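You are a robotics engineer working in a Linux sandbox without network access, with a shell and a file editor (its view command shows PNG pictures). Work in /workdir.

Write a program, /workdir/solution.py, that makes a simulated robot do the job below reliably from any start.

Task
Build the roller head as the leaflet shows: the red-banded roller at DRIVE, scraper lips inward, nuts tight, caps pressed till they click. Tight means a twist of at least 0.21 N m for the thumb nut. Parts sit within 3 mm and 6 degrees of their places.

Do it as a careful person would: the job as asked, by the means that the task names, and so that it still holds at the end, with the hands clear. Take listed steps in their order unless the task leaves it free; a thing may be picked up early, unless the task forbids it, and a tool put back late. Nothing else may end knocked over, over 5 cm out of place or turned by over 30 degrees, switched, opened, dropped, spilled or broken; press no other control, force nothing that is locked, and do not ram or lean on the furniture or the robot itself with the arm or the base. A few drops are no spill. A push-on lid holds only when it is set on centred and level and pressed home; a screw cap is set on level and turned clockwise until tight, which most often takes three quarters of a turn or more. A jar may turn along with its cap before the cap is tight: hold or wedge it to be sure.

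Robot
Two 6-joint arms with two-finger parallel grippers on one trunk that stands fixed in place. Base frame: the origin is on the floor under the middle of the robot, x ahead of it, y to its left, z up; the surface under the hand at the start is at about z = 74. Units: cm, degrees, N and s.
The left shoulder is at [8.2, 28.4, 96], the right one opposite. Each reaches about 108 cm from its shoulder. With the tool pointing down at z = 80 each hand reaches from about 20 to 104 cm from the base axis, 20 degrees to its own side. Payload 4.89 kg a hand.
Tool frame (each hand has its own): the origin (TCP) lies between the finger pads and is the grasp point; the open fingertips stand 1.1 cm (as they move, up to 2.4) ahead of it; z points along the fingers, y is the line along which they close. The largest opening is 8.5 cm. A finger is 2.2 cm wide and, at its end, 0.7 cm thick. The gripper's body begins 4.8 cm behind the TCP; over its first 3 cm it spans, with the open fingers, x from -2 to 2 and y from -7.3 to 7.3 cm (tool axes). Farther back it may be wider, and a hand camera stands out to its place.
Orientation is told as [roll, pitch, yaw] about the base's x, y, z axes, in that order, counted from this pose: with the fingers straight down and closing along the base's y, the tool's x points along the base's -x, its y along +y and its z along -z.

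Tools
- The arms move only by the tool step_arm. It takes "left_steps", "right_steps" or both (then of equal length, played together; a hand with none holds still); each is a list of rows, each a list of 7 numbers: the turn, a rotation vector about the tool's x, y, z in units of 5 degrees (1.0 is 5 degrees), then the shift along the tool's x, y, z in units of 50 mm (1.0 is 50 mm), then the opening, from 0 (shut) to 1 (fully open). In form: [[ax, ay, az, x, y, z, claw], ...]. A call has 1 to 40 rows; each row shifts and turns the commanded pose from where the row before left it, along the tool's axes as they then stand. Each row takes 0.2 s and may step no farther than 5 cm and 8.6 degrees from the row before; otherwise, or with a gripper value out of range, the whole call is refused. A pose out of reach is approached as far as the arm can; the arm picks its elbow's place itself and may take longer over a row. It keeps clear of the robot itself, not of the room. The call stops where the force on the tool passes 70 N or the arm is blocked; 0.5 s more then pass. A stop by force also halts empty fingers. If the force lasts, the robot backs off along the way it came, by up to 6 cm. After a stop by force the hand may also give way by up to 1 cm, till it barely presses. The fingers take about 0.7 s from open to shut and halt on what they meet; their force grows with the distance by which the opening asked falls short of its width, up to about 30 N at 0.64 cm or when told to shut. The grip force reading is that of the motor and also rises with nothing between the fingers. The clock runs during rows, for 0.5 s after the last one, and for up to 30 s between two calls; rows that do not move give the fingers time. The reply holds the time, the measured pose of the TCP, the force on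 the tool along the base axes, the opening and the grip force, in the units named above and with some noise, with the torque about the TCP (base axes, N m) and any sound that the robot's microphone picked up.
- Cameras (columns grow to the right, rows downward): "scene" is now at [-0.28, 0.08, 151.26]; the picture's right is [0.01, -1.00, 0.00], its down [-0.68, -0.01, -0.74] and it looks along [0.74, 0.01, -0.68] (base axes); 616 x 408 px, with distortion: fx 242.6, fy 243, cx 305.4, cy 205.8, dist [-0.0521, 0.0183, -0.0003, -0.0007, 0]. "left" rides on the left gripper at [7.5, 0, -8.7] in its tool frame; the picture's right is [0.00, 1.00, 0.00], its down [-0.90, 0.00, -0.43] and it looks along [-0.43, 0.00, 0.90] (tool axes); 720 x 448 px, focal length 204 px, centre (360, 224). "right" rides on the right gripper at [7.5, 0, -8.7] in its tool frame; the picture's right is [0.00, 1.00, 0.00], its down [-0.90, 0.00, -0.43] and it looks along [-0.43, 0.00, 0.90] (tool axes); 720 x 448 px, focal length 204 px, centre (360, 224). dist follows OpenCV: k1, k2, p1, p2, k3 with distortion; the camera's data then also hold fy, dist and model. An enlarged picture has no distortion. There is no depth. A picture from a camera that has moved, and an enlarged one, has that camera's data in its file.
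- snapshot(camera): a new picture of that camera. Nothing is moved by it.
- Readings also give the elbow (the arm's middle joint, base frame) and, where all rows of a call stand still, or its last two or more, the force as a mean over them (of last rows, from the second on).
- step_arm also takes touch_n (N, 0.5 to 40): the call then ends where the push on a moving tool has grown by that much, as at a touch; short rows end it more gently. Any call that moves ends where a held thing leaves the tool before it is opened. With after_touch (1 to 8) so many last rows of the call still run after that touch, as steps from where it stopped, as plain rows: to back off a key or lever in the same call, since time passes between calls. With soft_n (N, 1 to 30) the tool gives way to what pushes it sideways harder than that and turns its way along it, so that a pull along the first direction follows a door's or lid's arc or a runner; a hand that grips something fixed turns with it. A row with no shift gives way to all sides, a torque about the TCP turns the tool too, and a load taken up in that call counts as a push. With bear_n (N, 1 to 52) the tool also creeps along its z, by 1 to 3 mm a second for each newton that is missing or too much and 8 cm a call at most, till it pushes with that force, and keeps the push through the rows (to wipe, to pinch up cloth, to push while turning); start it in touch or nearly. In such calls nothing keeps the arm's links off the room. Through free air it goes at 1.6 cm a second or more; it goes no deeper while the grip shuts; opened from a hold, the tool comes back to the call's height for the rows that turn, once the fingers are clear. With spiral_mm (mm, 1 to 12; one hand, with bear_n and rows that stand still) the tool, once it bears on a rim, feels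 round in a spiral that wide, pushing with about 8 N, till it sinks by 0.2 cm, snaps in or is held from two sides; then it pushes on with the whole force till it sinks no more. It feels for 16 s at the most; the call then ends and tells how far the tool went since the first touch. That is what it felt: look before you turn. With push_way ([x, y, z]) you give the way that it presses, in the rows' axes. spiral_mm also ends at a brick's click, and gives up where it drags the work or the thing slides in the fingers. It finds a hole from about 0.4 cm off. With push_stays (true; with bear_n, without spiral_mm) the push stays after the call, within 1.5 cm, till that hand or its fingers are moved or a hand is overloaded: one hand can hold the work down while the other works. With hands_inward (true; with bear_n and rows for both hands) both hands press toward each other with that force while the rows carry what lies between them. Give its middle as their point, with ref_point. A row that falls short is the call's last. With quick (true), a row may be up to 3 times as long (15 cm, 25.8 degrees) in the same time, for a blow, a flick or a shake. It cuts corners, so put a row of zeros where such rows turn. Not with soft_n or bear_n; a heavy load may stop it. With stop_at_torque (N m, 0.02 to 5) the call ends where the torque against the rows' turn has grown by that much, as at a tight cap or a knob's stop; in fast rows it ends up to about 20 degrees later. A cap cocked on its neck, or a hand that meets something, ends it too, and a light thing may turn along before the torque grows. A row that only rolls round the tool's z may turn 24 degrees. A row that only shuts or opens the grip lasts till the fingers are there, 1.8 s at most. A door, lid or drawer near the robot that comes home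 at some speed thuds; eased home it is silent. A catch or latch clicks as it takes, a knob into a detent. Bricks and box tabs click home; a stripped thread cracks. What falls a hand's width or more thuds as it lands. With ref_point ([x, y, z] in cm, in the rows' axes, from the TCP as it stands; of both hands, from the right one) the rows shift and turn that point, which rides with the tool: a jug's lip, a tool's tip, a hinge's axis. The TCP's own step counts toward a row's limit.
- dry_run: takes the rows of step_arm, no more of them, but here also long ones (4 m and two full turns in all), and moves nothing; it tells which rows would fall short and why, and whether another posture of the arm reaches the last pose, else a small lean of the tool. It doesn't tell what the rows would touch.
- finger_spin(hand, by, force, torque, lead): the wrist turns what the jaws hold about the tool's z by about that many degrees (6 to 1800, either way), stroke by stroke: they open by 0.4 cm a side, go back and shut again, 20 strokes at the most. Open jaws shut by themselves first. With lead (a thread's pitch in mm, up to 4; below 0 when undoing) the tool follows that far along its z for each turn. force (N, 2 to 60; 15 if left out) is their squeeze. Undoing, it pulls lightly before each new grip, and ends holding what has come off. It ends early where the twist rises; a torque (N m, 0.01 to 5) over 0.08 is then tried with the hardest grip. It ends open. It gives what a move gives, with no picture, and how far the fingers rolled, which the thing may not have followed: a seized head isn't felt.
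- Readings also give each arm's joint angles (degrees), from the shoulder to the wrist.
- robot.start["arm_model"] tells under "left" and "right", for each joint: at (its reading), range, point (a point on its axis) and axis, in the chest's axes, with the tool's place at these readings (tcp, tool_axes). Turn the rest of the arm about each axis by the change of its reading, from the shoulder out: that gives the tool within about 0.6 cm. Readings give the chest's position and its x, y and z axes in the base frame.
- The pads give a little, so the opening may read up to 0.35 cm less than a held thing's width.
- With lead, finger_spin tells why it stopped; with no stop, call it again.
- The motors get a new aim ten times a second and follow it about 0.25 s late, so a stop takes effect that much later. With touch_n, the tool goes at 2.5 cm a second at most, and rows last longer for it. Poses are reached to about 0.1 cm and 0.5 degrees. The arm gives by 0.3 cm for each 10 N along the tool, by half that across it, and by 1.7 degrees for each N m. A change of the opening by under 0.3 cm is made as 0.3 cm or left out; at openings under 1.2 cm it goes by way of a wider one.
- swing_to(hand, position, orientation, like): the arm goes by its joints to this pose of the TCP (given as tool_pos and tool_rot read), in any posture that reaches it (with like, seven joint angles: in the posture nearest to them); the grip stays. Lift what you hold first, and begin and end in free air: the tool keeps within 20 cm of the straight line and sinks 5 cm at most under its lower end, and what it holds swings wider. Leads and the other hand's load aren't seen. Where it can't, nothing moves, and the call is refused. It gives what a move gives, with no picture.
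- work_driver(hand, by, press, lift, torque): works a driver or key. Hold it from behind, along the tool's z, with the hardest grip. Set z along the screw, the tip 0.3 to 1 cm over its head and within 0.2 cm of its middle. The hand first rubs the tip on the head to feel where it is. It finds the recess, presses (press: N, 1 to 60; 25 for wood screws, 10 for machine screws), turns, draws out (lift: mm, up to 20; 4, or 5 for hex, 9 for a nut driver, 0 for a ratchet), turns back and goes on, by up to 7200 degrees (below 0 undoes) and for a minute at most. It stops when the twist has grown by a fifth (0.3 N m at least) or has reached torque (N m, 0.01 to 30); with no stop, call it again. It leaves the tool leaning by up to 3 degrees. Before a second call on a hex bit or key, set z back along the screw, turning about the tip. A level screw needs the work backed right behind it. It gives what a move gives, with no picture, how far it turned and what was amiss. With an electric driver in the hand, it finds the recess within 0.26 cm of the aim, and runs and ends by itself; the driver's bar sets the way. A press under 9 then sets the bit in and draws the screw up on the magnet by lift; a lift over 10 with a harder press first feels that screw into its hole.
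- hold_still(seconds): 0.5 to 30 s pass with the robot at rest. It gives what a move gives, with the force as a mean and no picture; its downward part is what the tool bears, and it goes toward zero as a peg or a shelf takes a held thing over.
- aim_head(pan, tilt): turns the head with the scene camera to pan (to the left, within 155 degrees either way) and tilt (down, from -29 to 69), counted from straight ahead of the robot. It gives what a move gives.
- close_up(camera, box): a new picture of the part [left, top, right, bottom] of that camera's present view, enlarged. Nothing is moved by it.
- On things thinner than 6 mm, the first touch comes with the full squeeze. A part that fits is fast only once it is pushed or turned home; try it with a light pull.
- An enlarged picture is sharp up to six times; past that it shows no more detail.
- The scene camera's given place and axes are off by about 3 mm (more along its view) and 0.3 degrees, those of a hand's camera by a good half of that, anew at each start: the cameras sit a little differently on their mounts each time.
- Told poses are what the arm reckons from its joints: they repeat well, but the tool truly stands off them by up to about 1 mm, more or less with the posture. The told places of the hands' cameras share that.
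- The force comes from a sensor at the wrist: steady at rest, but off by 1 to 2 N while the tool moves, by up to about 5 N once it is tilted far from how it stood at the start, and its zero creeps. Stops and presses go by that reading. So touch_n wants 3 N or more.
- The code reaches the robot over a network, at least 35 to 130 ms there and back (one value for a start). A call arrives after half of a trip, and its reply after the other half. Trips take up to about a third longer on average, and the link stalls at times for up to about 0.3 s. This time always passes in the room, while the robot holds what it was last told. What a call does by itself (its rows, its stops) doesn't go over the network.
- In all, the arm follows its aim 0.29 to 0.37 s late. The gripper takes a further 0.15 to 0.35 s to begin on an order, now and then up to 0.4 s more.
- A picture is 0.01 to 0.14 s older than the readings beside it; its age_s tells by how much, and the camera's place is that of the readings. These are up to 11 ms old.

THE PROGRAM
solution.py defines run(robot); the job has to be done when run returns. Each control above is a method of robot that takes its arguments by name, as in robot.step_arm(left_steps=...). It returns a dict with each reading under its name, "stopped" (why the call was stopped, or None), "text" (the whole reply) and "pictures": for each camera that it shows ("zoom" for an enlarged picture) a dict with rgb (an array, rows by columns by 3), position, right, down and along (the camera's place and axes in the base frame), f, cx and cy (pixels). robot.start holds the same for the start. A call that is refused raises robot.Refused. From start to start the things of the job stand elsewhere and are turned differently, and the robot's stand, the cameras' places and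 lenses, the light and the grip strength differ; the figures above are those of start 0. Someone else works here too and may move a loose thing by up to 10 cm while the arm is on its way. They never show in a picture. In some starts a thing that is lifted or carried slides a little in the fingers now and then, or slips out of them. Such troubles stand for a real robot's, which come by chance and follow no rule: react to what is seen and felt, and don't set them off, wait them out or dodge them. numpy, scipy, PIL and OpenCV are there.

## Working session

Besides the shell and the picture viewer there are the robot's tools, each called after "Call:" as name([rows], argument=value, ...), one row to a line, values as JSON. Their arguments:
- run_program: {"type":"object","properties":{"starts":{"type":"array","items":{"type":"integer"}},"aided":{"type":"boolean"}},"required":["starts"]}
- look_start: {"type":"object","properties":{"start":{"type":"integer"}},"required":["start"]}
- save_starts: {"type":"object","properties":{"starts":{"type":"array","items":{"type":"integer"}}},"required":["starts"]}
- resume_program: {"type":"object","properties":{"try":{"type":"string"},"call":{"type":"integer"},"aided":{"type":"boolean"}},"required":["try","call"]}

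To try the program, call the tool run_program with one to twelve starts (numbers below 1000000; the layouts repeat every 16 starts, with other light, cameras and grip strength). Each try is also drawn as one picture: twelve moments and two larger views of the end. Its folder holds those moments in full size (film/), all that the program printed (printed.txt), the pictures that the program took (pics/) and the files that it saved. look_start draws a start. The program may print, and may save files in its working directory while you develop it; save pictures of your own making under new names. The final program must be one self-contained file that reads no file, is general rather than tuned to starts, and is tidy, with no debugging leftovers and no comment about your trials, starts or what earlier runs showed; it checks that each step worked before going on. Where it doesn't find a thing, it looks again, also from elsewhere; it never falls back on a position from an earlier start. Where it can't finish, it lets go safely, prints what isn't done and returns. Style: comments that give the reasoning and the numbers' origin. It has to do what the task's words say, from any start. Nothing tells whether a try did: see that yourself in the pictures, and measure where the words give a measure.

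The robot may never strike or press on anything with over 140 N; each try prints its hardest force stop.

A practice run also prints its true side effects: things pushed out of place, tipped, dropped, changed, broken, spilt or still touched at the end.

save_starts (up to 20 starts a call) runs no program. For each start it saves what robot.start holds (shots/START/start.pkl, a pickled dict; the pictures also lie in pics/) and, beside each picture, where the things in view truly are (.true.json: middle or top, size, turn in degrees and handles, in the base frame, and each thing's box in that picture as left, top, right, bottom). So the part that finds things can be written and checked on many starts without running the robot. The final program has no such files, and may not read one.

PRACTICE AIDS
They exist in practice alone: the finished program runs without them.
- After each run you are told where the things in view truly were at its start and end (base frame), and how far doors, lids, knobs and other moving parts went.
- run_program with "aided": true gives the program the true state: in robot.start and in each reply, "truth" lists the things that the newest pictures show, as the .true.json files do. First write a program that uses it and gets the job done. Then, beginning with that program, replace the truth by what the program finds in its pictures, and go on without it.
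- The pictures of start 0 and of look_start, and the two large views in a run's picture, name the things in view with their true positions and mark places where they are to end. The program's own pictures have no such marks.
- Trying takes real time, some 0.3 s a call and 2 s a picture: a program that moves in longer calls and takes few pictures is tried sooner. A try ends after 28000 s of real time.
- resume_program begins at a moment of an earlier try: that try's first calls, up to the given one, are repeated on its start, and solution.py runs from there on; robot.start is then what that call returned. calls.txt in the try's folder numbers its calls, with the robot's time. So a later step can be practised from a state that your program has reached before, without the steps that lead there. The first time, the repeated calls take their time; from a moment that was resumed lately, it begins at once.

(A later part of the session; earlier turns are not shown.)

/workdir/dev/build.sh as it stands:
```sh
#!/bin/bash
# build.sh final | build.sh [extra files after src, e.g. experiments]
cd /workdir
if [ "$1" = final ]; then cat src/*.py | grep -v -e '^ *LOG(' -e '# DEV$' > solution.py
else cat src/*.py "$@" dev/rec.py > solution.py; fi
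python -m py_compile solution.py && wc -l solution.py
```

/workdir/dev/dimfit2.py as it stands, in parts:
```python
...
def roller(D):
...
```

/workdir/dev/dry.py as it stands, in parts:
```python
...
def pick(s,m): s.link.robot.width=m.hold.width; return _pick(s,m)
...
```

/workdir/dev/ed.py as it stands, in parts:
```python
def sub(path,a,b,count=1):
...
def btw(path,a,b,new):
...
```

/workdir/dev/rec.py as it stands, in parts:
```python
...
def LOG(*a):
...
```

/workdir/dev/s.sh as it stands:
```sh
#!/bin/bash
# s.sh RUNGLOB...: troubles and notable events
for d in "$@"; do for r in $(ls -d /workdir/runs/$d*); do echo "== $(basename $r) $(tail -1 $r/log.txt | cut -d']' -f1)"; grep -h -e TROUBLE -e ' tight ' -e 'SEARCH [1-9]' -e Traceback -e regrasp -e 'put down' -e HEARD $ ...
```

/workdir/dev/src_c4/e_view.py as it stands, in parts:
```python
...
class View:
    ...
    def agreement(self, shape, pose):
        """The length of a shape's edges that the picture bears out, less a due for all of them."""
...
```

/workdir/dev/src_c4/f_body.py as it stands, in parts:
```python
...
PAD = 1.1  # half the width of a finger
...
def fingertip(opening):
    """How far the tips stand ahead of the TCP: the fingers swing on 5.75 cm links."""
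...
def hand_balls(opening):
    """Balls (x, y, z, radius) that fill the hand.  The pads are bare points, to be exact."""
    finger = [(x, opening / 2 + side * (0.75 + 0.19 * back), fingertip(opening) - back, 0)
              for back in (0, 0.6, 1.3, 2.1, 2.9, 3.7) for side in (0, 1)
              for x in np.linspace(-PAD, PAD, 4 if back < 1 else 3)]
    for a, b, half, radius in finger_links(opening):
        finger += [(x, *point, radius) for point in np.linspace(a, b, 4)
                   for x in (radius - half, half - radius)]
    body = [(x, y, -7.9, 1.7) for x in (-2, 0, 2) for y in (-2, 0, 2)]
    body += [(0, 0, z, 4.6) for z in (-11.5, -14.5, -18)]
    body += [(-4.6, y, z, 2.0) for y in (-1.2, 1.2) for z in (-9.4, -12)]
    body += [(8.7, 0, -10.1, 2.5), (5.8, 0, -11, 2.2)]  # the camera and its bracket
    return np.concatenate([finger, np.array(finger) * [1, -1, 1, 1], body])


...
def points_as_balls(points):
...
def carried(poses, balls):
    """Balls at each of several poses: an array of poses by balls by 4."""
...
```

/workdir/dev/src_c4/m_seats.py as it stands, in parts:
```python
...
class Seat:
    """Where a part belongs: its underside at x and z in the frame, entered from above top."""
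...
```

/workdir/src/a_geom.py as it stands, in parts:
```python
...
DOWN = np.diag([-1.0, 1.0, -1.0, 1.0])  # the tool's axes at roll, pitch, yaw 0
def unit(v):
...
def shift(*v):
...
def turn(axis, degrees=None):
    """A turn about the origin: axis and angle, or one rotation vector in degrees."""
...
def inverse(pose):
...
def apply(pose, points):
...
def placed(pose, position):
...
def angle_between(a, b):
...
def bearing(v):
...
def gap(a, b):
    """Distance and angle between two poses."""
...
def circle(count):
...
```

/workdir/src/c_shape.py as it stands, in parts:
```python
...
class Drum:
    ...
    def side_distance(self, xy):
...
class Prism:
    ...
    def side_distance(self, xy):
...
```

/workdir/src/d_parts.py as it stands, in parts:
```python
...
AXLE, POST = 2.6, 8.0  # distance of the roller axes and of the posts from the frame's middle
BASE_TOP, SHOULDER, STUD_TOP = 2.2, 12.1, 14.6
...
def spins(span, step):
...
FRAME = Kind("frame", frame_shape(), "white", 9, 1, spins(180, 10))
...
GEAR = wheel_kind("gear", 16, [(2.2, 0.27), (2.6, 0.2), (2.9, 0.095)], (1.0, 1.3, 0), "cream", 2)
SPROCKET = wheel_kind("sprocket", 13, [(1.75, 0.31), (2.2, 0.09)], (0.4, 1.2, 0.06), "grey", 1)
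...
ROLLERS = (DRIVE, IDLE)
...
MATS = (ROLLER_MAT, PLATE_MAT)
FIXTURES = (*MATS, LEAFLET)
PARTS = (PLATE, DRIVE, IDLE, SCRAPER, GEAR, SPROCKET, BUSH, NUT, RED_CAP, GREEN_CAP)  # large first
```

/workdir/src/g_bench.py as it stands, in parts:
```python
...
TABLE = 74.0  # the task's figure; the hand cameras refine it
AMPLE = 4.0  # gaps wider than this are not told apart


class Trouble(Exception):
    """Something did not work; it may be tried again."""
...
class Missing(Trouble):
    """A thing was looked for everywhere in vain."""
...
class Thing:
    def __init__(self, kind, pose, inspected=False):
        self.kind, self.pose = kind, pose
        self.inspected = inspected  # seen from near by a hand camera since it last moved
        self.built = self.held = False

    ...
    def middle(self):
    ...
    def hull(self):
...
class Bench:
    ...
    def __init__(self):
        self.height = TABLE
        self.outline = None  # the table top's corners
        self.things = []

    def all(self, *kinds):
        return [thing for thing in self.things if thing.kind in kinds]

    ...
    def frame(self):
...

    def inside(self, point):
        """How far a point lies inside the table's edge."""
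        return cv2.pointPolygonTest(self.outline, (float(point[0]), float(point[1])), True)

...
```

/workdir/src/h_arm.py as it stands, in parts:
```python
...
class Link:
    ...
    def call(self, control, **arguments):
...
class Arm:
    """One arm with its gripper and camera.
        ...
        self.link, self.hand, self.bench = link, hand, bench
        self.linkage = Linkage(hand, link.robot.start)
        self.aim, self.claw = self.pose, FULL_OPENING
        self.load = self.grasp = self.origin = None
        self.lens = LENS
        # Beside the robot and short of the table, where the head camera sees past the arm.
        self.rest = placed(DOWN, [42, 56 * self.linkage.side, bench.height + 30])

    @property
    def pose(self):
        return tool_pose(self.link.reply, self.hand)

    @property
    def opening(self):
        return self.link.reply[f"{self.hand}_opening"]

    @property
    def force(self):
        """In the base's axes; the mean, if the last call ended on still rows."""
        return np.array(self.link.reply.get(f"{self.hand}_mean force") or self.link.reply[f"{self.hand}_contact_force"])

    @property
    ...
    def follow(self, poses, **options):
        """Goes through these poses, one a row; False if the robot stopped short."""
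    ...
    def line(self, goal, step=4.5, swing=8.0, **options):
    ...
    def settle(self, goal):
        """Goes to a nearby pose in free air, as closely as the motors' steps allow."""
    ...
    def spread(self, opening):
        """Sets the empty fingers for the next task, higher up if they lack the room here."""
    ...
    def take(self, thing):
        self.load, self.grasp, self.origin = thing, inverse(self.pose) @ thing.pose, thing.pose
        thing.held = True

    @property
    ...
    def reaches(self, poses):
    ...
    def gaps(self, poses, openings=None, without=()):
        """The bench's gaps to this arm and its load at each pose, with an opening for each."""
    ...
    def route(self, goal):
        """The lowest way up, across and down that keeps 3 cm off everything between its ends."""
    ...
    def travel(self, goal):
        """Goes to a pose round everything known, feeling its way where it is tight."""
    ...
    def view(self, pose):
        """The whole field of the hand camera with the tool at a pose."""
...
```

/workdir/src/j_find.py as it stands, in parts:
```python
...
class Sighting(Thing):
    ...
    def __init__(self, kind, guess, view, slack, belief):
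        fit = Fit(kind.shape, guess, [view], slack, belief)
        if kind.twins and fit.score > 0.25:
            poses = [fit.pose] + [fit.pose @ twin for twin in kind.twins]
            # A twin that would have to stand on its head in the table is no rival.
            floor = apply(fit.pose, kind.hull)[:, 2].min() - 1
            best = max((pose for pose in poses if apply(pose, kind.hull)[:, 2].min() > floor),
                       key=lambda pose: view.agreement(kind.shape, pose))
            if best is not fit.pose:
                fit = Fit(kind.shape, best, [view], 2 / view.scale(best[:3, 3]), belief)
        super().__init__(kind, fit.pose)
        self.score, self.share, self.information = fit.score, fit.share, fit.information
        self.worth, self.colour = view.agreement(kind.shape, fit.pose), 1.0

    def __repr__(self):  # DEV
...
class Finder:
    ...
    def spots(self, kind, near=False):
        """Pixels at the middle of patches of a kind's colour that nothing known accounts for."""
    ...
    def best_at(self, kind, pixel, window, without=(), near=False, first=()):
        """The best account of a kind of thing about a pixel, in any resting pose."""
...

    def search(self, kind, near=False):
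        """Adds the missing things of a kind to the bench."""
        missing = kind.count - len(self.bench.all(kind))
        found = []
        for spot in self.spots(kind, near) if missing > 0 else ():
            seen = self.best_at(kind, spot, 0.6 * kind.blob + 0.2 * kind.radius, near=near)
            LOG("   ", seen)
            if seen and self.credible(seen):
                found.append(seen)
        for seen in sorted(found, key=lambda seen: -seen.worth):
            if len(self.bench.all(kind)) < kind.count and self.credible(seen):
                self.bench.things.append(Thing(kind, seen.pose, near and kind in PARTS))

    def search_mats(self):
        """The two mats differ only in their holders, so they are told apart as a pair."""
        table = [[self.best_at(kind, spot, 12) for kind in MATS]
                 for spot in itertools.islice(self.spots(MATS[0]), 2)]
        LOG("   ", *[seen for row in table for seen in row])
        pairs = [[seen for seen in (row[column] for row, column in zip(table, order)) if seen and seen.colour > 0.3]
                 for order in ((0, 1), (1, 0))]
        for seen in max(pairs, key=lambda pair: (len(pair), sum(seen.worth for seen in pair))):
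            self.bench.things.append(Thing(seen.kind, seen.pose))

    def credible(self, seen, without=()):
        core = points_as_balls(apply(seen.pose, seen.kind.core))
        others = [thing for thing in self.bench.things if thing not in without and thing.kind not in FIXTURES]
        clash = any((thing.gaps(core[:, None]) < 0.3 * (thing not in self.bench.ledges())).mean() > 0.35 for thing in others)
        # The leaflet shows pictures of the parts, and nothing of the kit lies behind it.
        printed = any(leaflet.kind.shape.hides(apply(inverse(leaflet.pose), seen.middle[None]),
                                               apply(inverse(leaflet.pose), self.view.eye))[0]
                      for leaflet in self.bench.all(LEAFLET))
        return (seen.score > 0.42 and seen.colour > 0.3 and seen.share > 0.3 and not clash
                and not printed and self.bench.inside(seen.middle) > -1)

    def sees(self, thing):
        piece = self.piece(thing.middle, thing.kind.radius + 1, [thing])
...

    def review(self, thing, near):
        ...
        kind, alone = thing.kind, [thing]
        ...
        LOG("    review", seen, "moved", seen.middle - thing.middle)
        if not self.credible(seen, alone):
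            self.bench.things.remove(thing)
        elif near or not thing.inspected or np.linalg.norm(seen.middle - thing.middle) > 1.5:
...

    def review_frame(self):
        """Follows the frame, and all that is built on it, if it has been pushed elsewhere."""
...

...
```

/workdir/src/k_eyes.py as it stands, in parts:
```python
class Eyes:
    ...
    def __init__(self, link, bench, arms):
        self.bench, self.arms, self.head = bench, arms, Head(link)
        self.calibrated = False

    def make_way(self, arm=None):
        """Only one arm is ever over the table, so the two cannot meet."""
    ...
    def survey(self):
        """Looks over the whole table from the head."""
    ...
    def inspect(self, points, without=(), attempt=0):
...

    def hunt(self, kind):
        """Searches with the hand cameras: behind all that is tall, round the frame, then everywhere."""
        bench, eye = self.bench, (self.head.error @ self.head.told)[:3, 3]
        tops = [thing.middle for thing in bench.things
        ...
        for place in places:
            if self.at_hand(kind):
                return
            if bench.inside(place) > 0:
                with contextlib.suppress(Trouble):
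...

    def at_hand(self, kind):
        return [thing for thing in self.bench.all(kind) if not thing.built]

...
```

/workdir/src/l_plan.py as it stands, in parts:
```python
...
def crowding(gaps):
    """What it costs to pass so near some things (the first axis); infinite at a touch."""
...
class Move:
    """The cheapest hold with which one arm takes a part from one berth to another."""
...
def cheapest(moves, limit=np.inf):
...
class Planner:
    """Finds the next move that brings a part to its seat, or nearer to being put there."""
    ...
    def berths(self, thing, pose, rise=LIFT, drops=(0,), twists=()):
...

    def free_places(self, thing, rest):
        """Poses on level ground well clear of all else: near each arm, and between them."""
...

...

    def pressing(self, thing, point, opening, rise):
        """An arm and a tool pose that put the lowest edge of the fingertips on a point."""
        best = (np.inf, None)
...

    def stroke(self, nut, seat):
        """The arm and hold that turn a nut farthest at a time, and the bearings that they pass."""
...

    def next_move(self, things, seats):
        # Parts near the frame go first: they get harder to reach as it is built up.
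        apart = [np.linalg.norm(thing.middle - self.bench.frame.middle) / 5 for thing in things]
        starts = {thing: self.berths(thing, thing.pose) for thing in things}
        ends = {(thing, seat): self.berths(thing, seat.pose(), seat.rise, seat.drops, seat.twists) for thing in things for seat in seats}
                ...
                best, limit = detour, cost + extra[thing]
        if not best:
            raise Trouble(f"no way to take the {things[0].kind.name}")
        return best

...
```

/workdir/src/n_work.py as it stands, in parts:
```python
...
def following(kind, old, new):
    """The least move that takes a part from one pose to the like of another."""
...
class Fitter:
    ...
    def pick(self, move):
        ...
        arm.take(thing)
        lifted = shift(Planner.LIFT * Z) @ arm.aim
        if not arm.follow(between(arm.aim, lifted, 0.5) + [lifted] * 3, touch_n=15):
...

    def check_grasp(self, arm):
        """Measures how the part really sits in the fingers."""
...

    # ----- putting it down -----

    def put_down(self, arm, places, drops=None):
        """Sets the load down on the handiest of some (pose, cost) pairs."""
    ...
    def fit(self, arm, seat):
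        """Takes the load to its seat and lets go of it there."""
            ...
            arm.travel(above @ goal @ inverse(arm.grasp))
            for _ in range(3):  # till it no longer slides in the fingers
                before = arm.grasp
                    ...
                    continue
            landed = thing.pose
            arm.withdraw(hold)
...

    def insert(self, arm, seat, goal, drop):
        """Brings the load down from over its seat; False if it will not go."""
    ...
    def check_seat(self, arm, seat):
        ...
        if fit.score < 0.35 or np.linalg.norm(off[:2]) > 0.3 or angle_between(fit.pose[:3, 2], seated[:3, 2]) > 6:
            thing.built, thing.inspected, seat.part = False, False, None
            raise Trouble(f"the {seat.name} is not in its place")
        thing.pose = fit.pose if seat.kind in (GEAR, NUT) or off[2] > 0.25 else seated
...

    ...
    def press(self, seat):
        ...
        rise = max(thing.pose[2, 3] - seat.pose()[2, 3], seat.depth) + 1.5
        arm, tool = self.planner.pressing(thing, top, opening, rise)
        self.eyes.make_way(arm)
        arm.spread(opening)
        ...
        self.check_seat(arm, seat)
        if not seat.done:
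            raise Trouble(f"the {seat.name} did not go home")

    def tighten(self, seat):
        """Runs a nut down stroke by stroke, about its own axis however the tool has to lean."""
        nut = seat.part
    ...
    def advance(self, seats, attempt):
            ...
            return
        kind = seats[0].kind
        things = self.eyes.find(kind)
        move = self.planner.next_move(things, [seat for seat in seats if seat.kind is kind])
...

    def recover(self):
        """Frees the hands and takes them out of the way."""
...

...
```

```bash
cd /workdir; cat dev/ed.py; cp -r src dev/src_c5; cat > /tmp/e1.py <<'E'
exec(open('/workdir/dev/ed.py').read())
sub('f_body','''    body = [(x, y, -7.9, 1.7) for x in (-2, 0, 2) for y in (-2, 0, 2)]
''','''    body = [(x, y, -5.9, 1.1) for x in (-1, 0, 1) for y in (-1.4, 0, 1.4)]  # the palm, 4.8 cm back
    body += [(x, y, -7.9, 1.7) for x in (-2, 0, 2) for y in (-2, 0, 2)]
''')
# things with a score, phantoms, strays
sub('g_bench','''AMPLE = 4.0  # gaps wider than this are not told apart
''','''AMPLE = 4.0  # gaps wider than this are not told apart
SURE = 0.6  # shadows and reflections never bear out this share of a part's edges
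''')
sub('g_bench','''    def __init__(self, kind, pose, inspected=False):
        self.kind, self.pose = kind, pose
''','''    def __init__(self, kind, pose, inspected=False, score=1.0):
        self.kind, self.pose, self.score = kind, pose, score
''')
sub('g_bench','''    @property
    def margin(self):''','''    @property
    def doubtful(self):
        return self.loose and self.score < SURE

    @property
    def margin(self):''')
sub('g_bench','''        self.things = []

''','''        self.things = []
        self.phantoms = []  # doubtful things that a second look did not bear out

''')
sub('g_bench','''    def inside(self, point):''','''    def strays(self):
        """Loose parts that lie on the frame or lean on it."""
        base, back = FRAME.shape.solids[0], inverse(self.frame.pose)
        return [thing for thing in self.things if thing.loose and not thing.doubtful
                and base.side_distance(apply(back @ thing.pose, thing.kind.core)[:, :2]).min() < 0]

    def strike(self, thing):
        if thing in self.things:
            self.things.remove(thing)
            self.phantoms += [thing] * thing.doubtful

    def inside(self, point):''')
sub('h_arm','''        thing.held = True
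''','''        thing.held, thing.score = True, 1.0
''')
sub('j_find','''        super().__init__(kind, fit.pose)
        self.score, self.share, self.information = fit.score, fit.share, fit.information
        self.worth, self.colour = view.agreement(kind.shape, fit.pose), 1.0
''','''        super().__init__(kind, fit.pose, score=fit.score)
        self.share, self.worth, self.colour = fit.share, view.agreement(kind.shape, fit.pose), 1.0
''')
btw('j_find','    def search(self, kind, near=False):','    def search_mats','''    def search(self, kind, near=False):
        """Adds the missing things of a kind to the bench; a sure one ousts a doubtful one."""
        bench = self.bench
        if sum(not thing.doubtful for thing in bench.all(kind)) >= kind.count:
            return
        found = [self.best_at(kind, spot, 0.6 * kind.blob + 0.2 * kind.radius, near=near)
                 for spot in self.spots(kind, near)]
        LOG("   ", *[seen for seen in found if seen and seen.score > 0.35])
        for seen in sorted(filter(None, found), key=lambda seen: -seen.worth):
            if not self.credible(seen):
                continue
            weakest = min(bench.all(kind), key=lambda thing: thing.score, default=None)
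            if len(bench.all(kind)) == kind.count and weakest.doubtful and not seen.doubtful:
                bench.strike(weakest)
            if len(bench.all(kind)) < kind.count:
                bench.things.append(Thing(kind, seen.pose, near and kind in PARTS, seen.score))

''')
btw('j_find','        return (seen.score > 0.42 and seen.colour > 0.3','    def sees','''        disproved = seen.doubtful and sum(
            phantom.kind is seen.kind and np.linalg.norm(phantom.middle - seen.middle) < 3
            for phantom in self.bench.phantoms) > 1
        # Gloss can bleach a part; with all its edges showing, a trace of its colour will do.
        coloured = seen.colour > (0.05 if seen.score > 0.68 else 0.3)
        in_reach = self.bench.inside(seen.middle) > -1 and (seen.kind in FIXTURES or np.hypot(*seen.middle[:2]) < 125)
        return seen.score > 0.42 and seen.share > 0.3 and coloured and in_reach and not (clash or printed or disproved)

''')
btw('j_find','        if not self.credible(seen, alone):\n            self.bench.things.remove','    def review_frame','''        moved = np.linalg.norm(seen.middle - thing.middle) > 1.5
        if not self.credible(seen, alone):
            self.bench.strike(thing)
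        elif near or moved or not thing.inspected:
            thing.pose, thing.inspected = seen.pose, near
            thing.score = seen.score if moved else max(seen.score, thing.score)

''')
sub('k_eyes','''        self.calibrated = False
''','''        self.calibrated, self.lost = False, set()
''')
btw('k_eyes','    def hunt(self, kind):','        bench, eye =','''    def confirm(self, thing, attempt):
        """Looks at a part from near, and strikes it off if it does not show."""
        try:
            self.inspect(apply(thing.pose, thing.kind.core), [thing], attempt)
        finally:
            if not thing.inspected:
                self.bench.strike(thing)

    def hunt(self, kind):
        """Searches with the hand cameras: behind all that is tall, round the frame, then everywhere."""
''')
btw('k_eyes','            if self.at_hand(kind):\n                return','            if bench.inside','''            if len(bench.all(kind)) == kind.count:
                return
''')
s=open('/workdir/src/k_eyes.py').read(); i=s.index('    def at_hand(self, kind):')
open('/workdir/src/k_eyes.py','w').write(s[:i].rstrip('\n')+'''
        self.lost.add(kind)

    def find(self, kind):
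        """The unused things of a kind.  One that is missing may lie in the way, so it is sought first."""
        known = self.bench.all(kind)
        if len(known) < kind.count and (kind not in self.lost or all(thing.built for thing in known)):
            self.survey()
            self.hunt(kind)
        unused = [thing for thing in self.bench.all(kind) if not thing.built]
        if not unused:
            raise Missing(f"no {kind.name} is to be seen")
        return unused

''')
E
python /tmp/e1.py; tail -42 src/k_eyes.py
```

```text
def sub(path,a,b,count=1):
    path='/workdir/src/'+path; s=open(path).read(); assert s.count(a)>=1,(path,a); open(path,'w').write(s.replace(a,b,count))
def btw(path,a,b,new):
    path='/workdir/src/'+path; s=open(path).read(); i=s.index(a); j=s.index(b,i); open(path,'w').write(s[:i]+new+s[j:])
            if all(gap(pose, other)[1] > 60 for _, other in chosen):
                chosen.append((arm, pose))
        if not chosen:
            raise Trouble("a place cannot be looked at from near")
        arm, pose = chosen[attempt % len(chosen)]
        self.make_way(arm)
        arm.spread(FULL_OPENING)
        arm.travel(pose)
        return arm

    def inspect(self, points, without=(), attempt=0):
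        self.glance(self.approach(points, without, attempt), points.mean(0))

    def hunt(self, kind):
        """Searches with the hand cameras: behind all that is tall, round the frame, then everywhere."""
        bench, eye = self.bench, (self.head.error @ self.head.told)[:3, 3]
        tops = [thing.middle for thing in bench.things
                if thing.kind not in FIXTURES and not thing.built and np.ptp(thing.hull()[:, 2]) > 4]
        places = [eye + (top - eye) * (eye[2] - bench.height) / (eye[2] - top[2]) for top in tops]
        for frame in bench.all(FRAME):
            places += list(apply(frame.pose, [(x, y, 0) for x in (-7, 7) for y in (-7, 7)]))
        places += [np.array([x, y, bench.height]) for x in (68, 85, 102) for y in range(-50, 51, 20)]
        for place in places:
            if self.at_hand(kind):
                return
            if bench.inside(place) > 0:
                with contextlib.suppress(Trouble):
                    self.inspect(place + 3 * circle(8) + 1.5 * Z)

    def at_hand(self, kind):
        return [thing for thing in self.bench.all(kind) if not thing.built]

    def find(self, kind):
        """The unused things of a kind; if none is known, they are looked for from far and near."""
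        if not self.at_hand(kind):
            self.survey()
            self.hunt(kind)
        if not self.at_hand(kind):
            raise Missing(f"no {kind.name} is to be seen")
        return self.at_hand(kind)

Traceback (most recent call last):
  File "/tmp/e1.py", line 2, in <module>
    sub('f_body','''    body = [(x, y, -7.9, 1.7) for x in (-2, 0, 2) for y in (-2, 0, 2)]
    ~~~^^^^^^^^^^^^^^^^^^^^^^^^^^^^^^^^^^^^^^^^^^^^^^^^^^^^^^^^^^^^^^^^^^^^^^^^^^^^^^^^^^^
  File "<string>", line 2, in sub
FileNotFoundError: [Errno 2] No such file or directory: '/workdir/src/f_body'
```

```bash
cd /workdir; sed -i "s#path='/workdir/src/'+path;#path='/workdir/src/'+path.removesuffix('.py')+'.py';#" dev/ed.py; python /tmp/e1.py; tail -36 src/k_eyes.py
```

```text
    def confirm(self, thing, attempt):
        """Looks at a part from near, and strikes it off if it does not show."""
        try:
            self.inspect(apply(thing.pose, thing.kind.core), [thing], attempt)
        finally:
            if not thing.inspected:
                self.bench.strike(thing)

    def hunt(self, kind):
        """Searches with the hand cameras: behind all that is tall, round the frame, then everywhere."""
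        bench, eye = self.bench, (self.head.error @ self.head.told)[:3, 3]
        tops = [thing.middle for thing in bench.things
                if thing.kind not in FIXTURES and not thing.built and np.ptp(thing.hull()[:, 2]) > 4]
        places = [eye + (top - eye) * (eye[2] - bench.height) / (eye[2] - top[2]) for top in tops]
        for frame in bench.all(FRAME):
            places += list(apply(frame.pose, [(x, y, 0) for x in (-7, 7) for y in (-7, 7)]))
        places += [np.array([x, y, bench.height]) for x in (68, 85, 102) for y in range(-50, 51, 20)]
        for place in places:
            if len(bench.all(kind)) == kind.count:
                return
            if bench.inside(place) > 0:
                with contextlib.suppress(Trouble):
                    self.inspect(place + 3 * circle(8) + 1.5 * Z)
        self.lost.add(kind)

    def find(self, kind):
        """The unused things of a kind.  One that is missing may lie in the way, so it is sought first."""
        known = self.bench.all(kind)
        if len(known) < kind.count and (kind not in self.lost or all(thing.built for thing in known)):
            self.survey()
            self.hunt(kind)
        unused = [thing for thing in self.bench.all(kind) if not thing.built]
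        if not unused:
            raise Missing(f"no {kind.name} is to be seen")
        return unused
```

```bash
cd /workdir; cat > /tmp/e2.py <<'E'
exec(open('/workdir/dev/ed.py').read())
btw('k_eyes','    def hunt(self, kind):','    def find','''    def hunt(self, kind):
        """Searches with the hand cameras: behind all that is tall, on and round the frame, then everywhere."""
        bench, eye = self.bench, (self.head.error @ self.head.told)[:3, 3]
        tops = [thing.middle for thing in bench.things
                if thing.kind not in FIXTURES and np.ptp(thing.hull()[:, 2]) > 4]
        places = [eye + (top - eye) * (eye[2] - bench.height) / (eye[2] - top[2]) for top in tops]
        for frame in bench.all(FRAME):
            nooks = [(x, y, BASE_TOP) for y in (-4, 4) for x in (-7, 0, 7)]
            places += list(apply(frame.pose, nooks + [(-12, 0, 0), (12, 0, 0), (0, 0, STUD_TOP)]))
        places += [np.array([x, y, bench.height]) for x in (68, 85, 102) for y in range(-50, 51, 20)]
        visited = []
        for place in places:
            if len(bench.all(kind)) == kind.count:
                return
            if bench.inside(place) > 0 and all(np.linalg.norm(place - other) > 4 for other in visited):
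                visited.append(place)
                with contextlib.suppress(Trouble):
                    self.inspect(place + 1.5 * circle(8) + Z)
        self.lost.add(kind)

''')
sub('l_plan','''    def free_places(self''','''    def lift(self, thing):
        """How far a part has to go up to be free, which is more if a shaft or stud passes through it."""
        bench, rise = self.bench, self.LIFT
        tips = [apply(bench.frame.pose, [x, 0, STUD_TOP]) for x in (POST, -POST)]
        tips += [apply(roller.pose, roller.kind.hull[:, 2].max() * Z) for roller in bench.all(*ROLLERS)
                 if roller.built]
        for tip in tips:
            if thing.gaps(points_as_balls(tip - np.arange(0, 12, 0.3)[:, None] * Z)[None])[0] < 0:
                rise = max(rise, tip[2] - thing.hull()[:, 2].min() + Seat.HOVER)
        return rise

    def free_places(self''')
btw('l_plan','    def pressing(self','    def stroke','''    def pressings(self, thing, point, opening, rise):
        """(cost, arm, tool pose) for each way to put the lowest edge of the fingertips on a point."""
        ways = []
        for arm, lean, aside in itertools.product(self.arms, range(0, 61, 5), range(-150, 181, 30)):
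            facing = turn(Z, bearing(point - arm.linkage.base) + aside) @ turn(Y, -lean) @ DOWN
            tool = shift(point) @ facing @ shift(-PAD * (lean > 0), 0, -fingertip(opening))
            way = np.array([shift(height * Z) @ tool for height in (0, rise)])
            if arm.reaches(way).all():
                cost = lean / 10 + abs(aside) / 90 + 1.5 * arm.parked
                ways.append((cost + crowding(arm.gaps(way, opening, [thing]).min(1)), arm, tool))
        return sorted((way for way in ways if way[0] < np.inf), key=lambda way: way[0])

    def dragging(self, thing):
        """An arm, a tool pose on top of a part, and a pull that takes the part into the open."""
        bench, skin = self.bench, points_as_balls(apply(thing.pose, thing.kind.skin))
        skin = skin[skin[:, 2] > skin[:, 2].min() + 0.3]  # the rest is as near to its floor wherever it goes
        ways, shares = 5 * circle(12), np.linspace(0, 1, 6)
        paths = [np.array([shift(share * way) for share in shares]) for way in ways]
        others = [thing, *bench.all(*MATS)]
        rooms = np.array([bench.gaps(carried(path, skin), others)[1:].min(0, initial=AMPLE) for path in paths])
        homeward = -ways @ unit(thing.middle * [1, 1, 0]) / 5
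        merits = rooms.mean(1) + rooms[:, -1] / 2 + 0.5 * homeward
        merits[rooms.min(1) < min(0.0, rooms[0, 0] - 0.1)] = -np.inf
        merits[[bench.inside(thing.middle + way) < thing.kind.radius + 2 for way in ways]] = -np.inf
        best = (-np.inf, None)
        for spot in thing.middle + np.r_[[0 * Z], 0.5 * thing.kind.radius * circle(6)]:
            column = spot + np.arange(thing.kind.radius, -thing.kind.radius, -0.05)[:, None] * Z
            inside = thing.gaps(points_as_balls(column)[:, None]) < 0
            if not inside.any():
                continue
            for cost, arm, tool in self.pressings(thing, column[inside.argmax()], 0.0, 1.5)[:4]:
                for merit, way, path in zip(merits, ways, paths):
                    merit -= 0.1 * cost + 0.3 * np.linalg.norm(spot - thing.middle)
                    if (merit > best[0] and arm.reaches(path @ tool).all()
                            and arm.gaps(path @ tool, 0.0, [thing]).min() > 0.07):
                        best = merit, (arm, tool, way)
        if best[1] is None:
            raise Trouble(f"no way to get at the {thing.kind.name}")
        return best[1]

''')
sub('l_plan','''    def next_move(self, things, seats):
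''','''    def clearing(self, thing):
        """The move that lays a stray part on the table, the same side up."""
        starts, drops = self.berths(thing, thing.pose, self.lift(thing)), self.drops(thing.kind)
        rest = min(thing.kind.rests, key=lambda rest: angle_between(rest[2, :3], thing.pose[2, :3]))
        return cheapest([Move(*pair) for spin in spins(360, 45) for pose in self.free_places(thing, spin @ rest)
                         for pair in zip(starts, self.berths(thing, pose, drops=drops))])

    def next_move(self, things, seats):
''')
sub('l_plan','starts = {thing: self.berths(thing, thing.pose) for thing in things}','starts = {thing: self.berths(thing, thing.pose, self.lift(thing)) for thing in things}')
sub('l_plan','''        if not best:
            raise Trouble(f"no way to take the {things[0].kind.name}")
''','')
sub('n_work','lifted = shift(Planner.LIFT * Z) @ arm.aim','lifted = shift(move.start.rise * Z) @ arm.aim')
sub('n_work','''    # ----- putting it down -----
''','''    def drag(self, thing):
        """Draws a part that cannot be gripped into the open, with the shut fingers bearing on it."""
        arm, tool, pull = self.planner.dragging(thing)
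        LOG("DRAG", thing.kind.name, arm.hand, tool[:3, 3], tool[:3, 2], pull)
        above = shift(1.5 * Z)
        self.eyes.make_way(arm)
        arm.spread(0)
        arm.travel(above @ tool)
        arm.settle(above @ tool)
        if not arm.line(shift(-0.5 * Z) @ tool, 0.15, touch_n=4):
            # The pads are rubber and the table is smooth; 0.2 cm more is a push of about 4 N.
            arm.line(shift(-0.2 * Z) @ arm.aim)
            arm.line(shift(pull) @ arm.aim, 0.3, touch_n=10)
            thing.pose = shift((arm.pose - tool)[:3, 3] * [1, 1, 0]) @ thing.pose
        thing.inspected = False
        arm.line(above @ arm.aim, 0.5, touch_n=10)

    # ----- putting it down -----
''')
sub('n_work','''        arm, tool = self.planner.pressing(thing, top, opening, rise)
''','''        ways = self.planner.pressings(thing, top, opening, rise)
        if not ways:
            raise Trouble(f"no way to press on the {thing.kind.name}")
        _, arm, tool = ways[0]
''')
sub('n_work','''        if not seat.done:
            raise Trouble(f"the {seat.name} did not go home")
''','''        if not seat.done:
            if thing.pose[2, 3] - seat.pose()[2, 3] > 0.25:  # it has caught on something: take it off again
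                seat.vacate()
            raise Trouble(f"the {seat.name} did not go home")
''')
sub('n_work','''            thing.built, thing.inspected, seat.part = False, False, None
''','''            seat.vacate()
            thing.inspected = False
''')
sub('m_seats','''    def pose(self):''','''    def holds(self, thing):
        """Whether a loose part has fallen into this seat, the right way round."""
        pose = self.pose()
        off = thing.pose[:3, 3] - pose[:3, 3]
        return (thing.kind is self.kind and thing.kind not in (GEAR, SPROCKET) and thing.inspected
                and np.linalg.norm(off[:2]) < 0.25 and off[2] < min(self.depth, 1.0)
                and gap(following(thing.kind, thing.pose, pose), np.eye(4))[1] < 5)

    def vacate(self):
        self.part.built, self.part = False, None

    def pose(self):''')
btw('n_work','''            for _ in range(3):  # till it no longer''','''            landed = thing.pose''','''            hold = arm.hold
            with contextlib.suppress(Dropped):  # from here it may well drop into place
                for _ in range(3):  # till it no longer slides in the fingers
                    before = arm.grasp
                    self.check_grasp(arm)
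                    arm.settle(above @ goal @ inverse(arm.grasp))
                    if gap(before, arm.grasp)[0] < 0.15:
                        break
                hover = arm.aim
                if not self.insert(arm, seat, goal, drop):
                    arm.line(placed(arm.aim, [*arm.aim[:2, 3], hover[2, 3]]), 0.5)
                    self.check_grasp(arm)
                    continue
''')
btw('n_work','        kind = seats[0].kind\n        things = self.eyes.find','    def recover','''        things, strays = self.eyes.find(seats[0].kind), self.bench.strays()
        for seat, thing in itertools.product(seats, strays):
            if seat.holds(thing):
                seat.part, thing.built = thing, True
                return
        # What has fallen on the frame comes first, or it would be built in.
        things = [thing for thing in strays if thing in things] or strays or things
        wanted = [seat for seat in seats if seat.kind is things[0].kind]
        move = self.planner.next_move(things, wanted) if wanted else self.planner.clearing(things[0])
        thing = move.thing if move else min(things, key=lambda thing: thing.inspected)
        if move: LOG("MOVE" if thing.inspected else "PLAN", thing.kind.name, move.arm.hand, move.seat and move.seat.name, round(move.cost, 1), "lean", round(angle_between(move.pick[:3, 2], -Z)))  # DEV
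        if not thing.inspected:
            self.eyes.confirm(thing, attempt)
        elif not move:
            self.drag(thing)
        elif self.pick(move):
            if move.seat:
                self.fit(move.arm, move.seat)
            else:
                self.put_down(move.arm, [(move.end.pose, 0)])

''')
E
python /tmp/e2.py; export OPENBLAS_NUM_THREADS=1; (python dev/dry.py 0 1 2 3 4 6 7 8 > /tmp/d1.txt 2>&1 & python dev/dry.py 9 10 11 12 13 14 15 > /tmp/d2.txt 2>&1; wait); cat /tmp/d1.txt /tmp/d2.txt | cut -c1-260
```

```text
== 0 The roller head is built.
   t435 cpu17 slow5 troubles 0 [] ['0/240', '0/240']
== 1 The roller head is built.
   t437 cpu47 slow4 troubles 0 ['idle roller:12.8 relay'] ['0/240', '10/152']
== 2 The roller head is built.
   t410 cpu12 slow3 troubles 0 ['drive roller:12.2'] ['0/240', '0/240']
== 3 The roller head is built.
   t444 cpu15 slow3 troubles 0 ['drive roller:2.3 relay', 'scraper:0.3 relay'] ['0/240', '10/168']
== 4 The roller head is built.
   t397 cpu10 slow3 troubles 0 ['scraper:9.2'] ['0/240', '10/104']
== 6 The roller head is built.
   t425 cpu25 slow4 troubles 0 ['scraper:0.3 relay', 'scraper:10.6', 'bush:7.3'] ['10/136', '10/64']
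== 7 The roller head is built.
   t448 cpu23 slow3 troubles 0 ['idle roller:3.6 relay', 'idle roller:7.7', 'scraper:8.7'] ['0/240', '0/240']
== 8 The roller head is built.
   t443 cpu12 slow7 troubles 0 ['scraper:0.2 relay', 'sprocket:7.1'] ['0/240', '10/128']
== 9 The roller head is built.
   t453 cpu18 slow3 troubles 0 ['scraper:0.1 relay'] ['0/240', '10/160']
== 10 The roller head is built.
   t437 cpu17 slow2 troubles 0 ['scraper:0.3 relay'] ['0/240', '20/72']
== 11 The roller head is built.
   t434 cpu11 slow3 troubles 0 ['drive roller:7.4', 'scraper:8.1'] ['0/240', '20/64']
== 12 The roller head is built.
   t438 cpu13 slow3 troubles 0 ['scraper:6.2 relay'] ['0/240', '20/136']
== 13 The roller head is built.
   t510 cpu24 slow4 troubles 0 ['idle roller:1.6 relay', 'idle roller:7.8', 'plate:27.4 relay', 'bush:7.9 relay', 'gear:7.5'] ['0/240', '20/72']
== 14 The roller head is built.
   t438 cpu14 slow2 troubles 0 ['bush:8.4 relay', 'bush:8.9', 'green cap:12.5'] ['0/240', '20/112']
== 15 The roller head is built.
   t443 cpu11 slow4 troubles 0 ['idle roller:8.1', 'scraper:0.1 relay'] ['0/240', '10/136']
```

```bash
cd /workdir; cat > dev/drop.py <<'E'


# ==== dev: lets go of the load at random on its way, to test the recovery ====
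DROP_P = 0.3; DROP_KINDS = None
_travel0 = Arm.travel; _rng = None; _tried = {}
def _travel(self, goal):
    global _rng
    if _rng is None: _rng = np.random.default_rng(int(self.link.robot.start['pictures']['scene']['rgb'].astype(np.int64).sum()) % 2**31 + int(self.link.reply['t']))
    thing = self.load
    if thing and not getattr(thing, 'tested', False) and (DROP_KINDS is None or thing.kind.name in DROP_KINDS):
        thing.tested = True
        if _rng.random() < DROP_P and _tried.get(thing.kind.name, 0) < 2:
            _tried[thing.kind.name] = _tried.get(thing.kind.name, 0) + 1
            rows, aims = self.rows(self.route(goal) + [goal] * 6)
            rows, aims = rows[:40], aims[:41]
            k = int((len(rows) - 6) * _rng.uniform(0.2, 1.05))
            for row in rows[k:]: row[6] = min(1, (self.opening + 1.5) / 8.5)
            LOG("FORCED DROP", thing.kind.name, "from", apply(aims[k] @ self.grasp, thing.kind.middle), "frame", apply(inverse(self.bench.frame.pose) @ aims[k] @ self.grasp, thing.kind.middle))
            self.link.call("step_arm", **{f"{self.hand}_steps": rows})
            self.aim = aims[-1]
            self.follow([self.aim] * 6)
    _travel0(self, goal)
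Arm.travel = _travel
E
sed -i 's/-e TROUBLE -e/-e TROUBLE -e FORCED -e DRAG -e/' dev/s.sh; dev/build.sh dev/drop.py
```

```text
2748 solution.py
```

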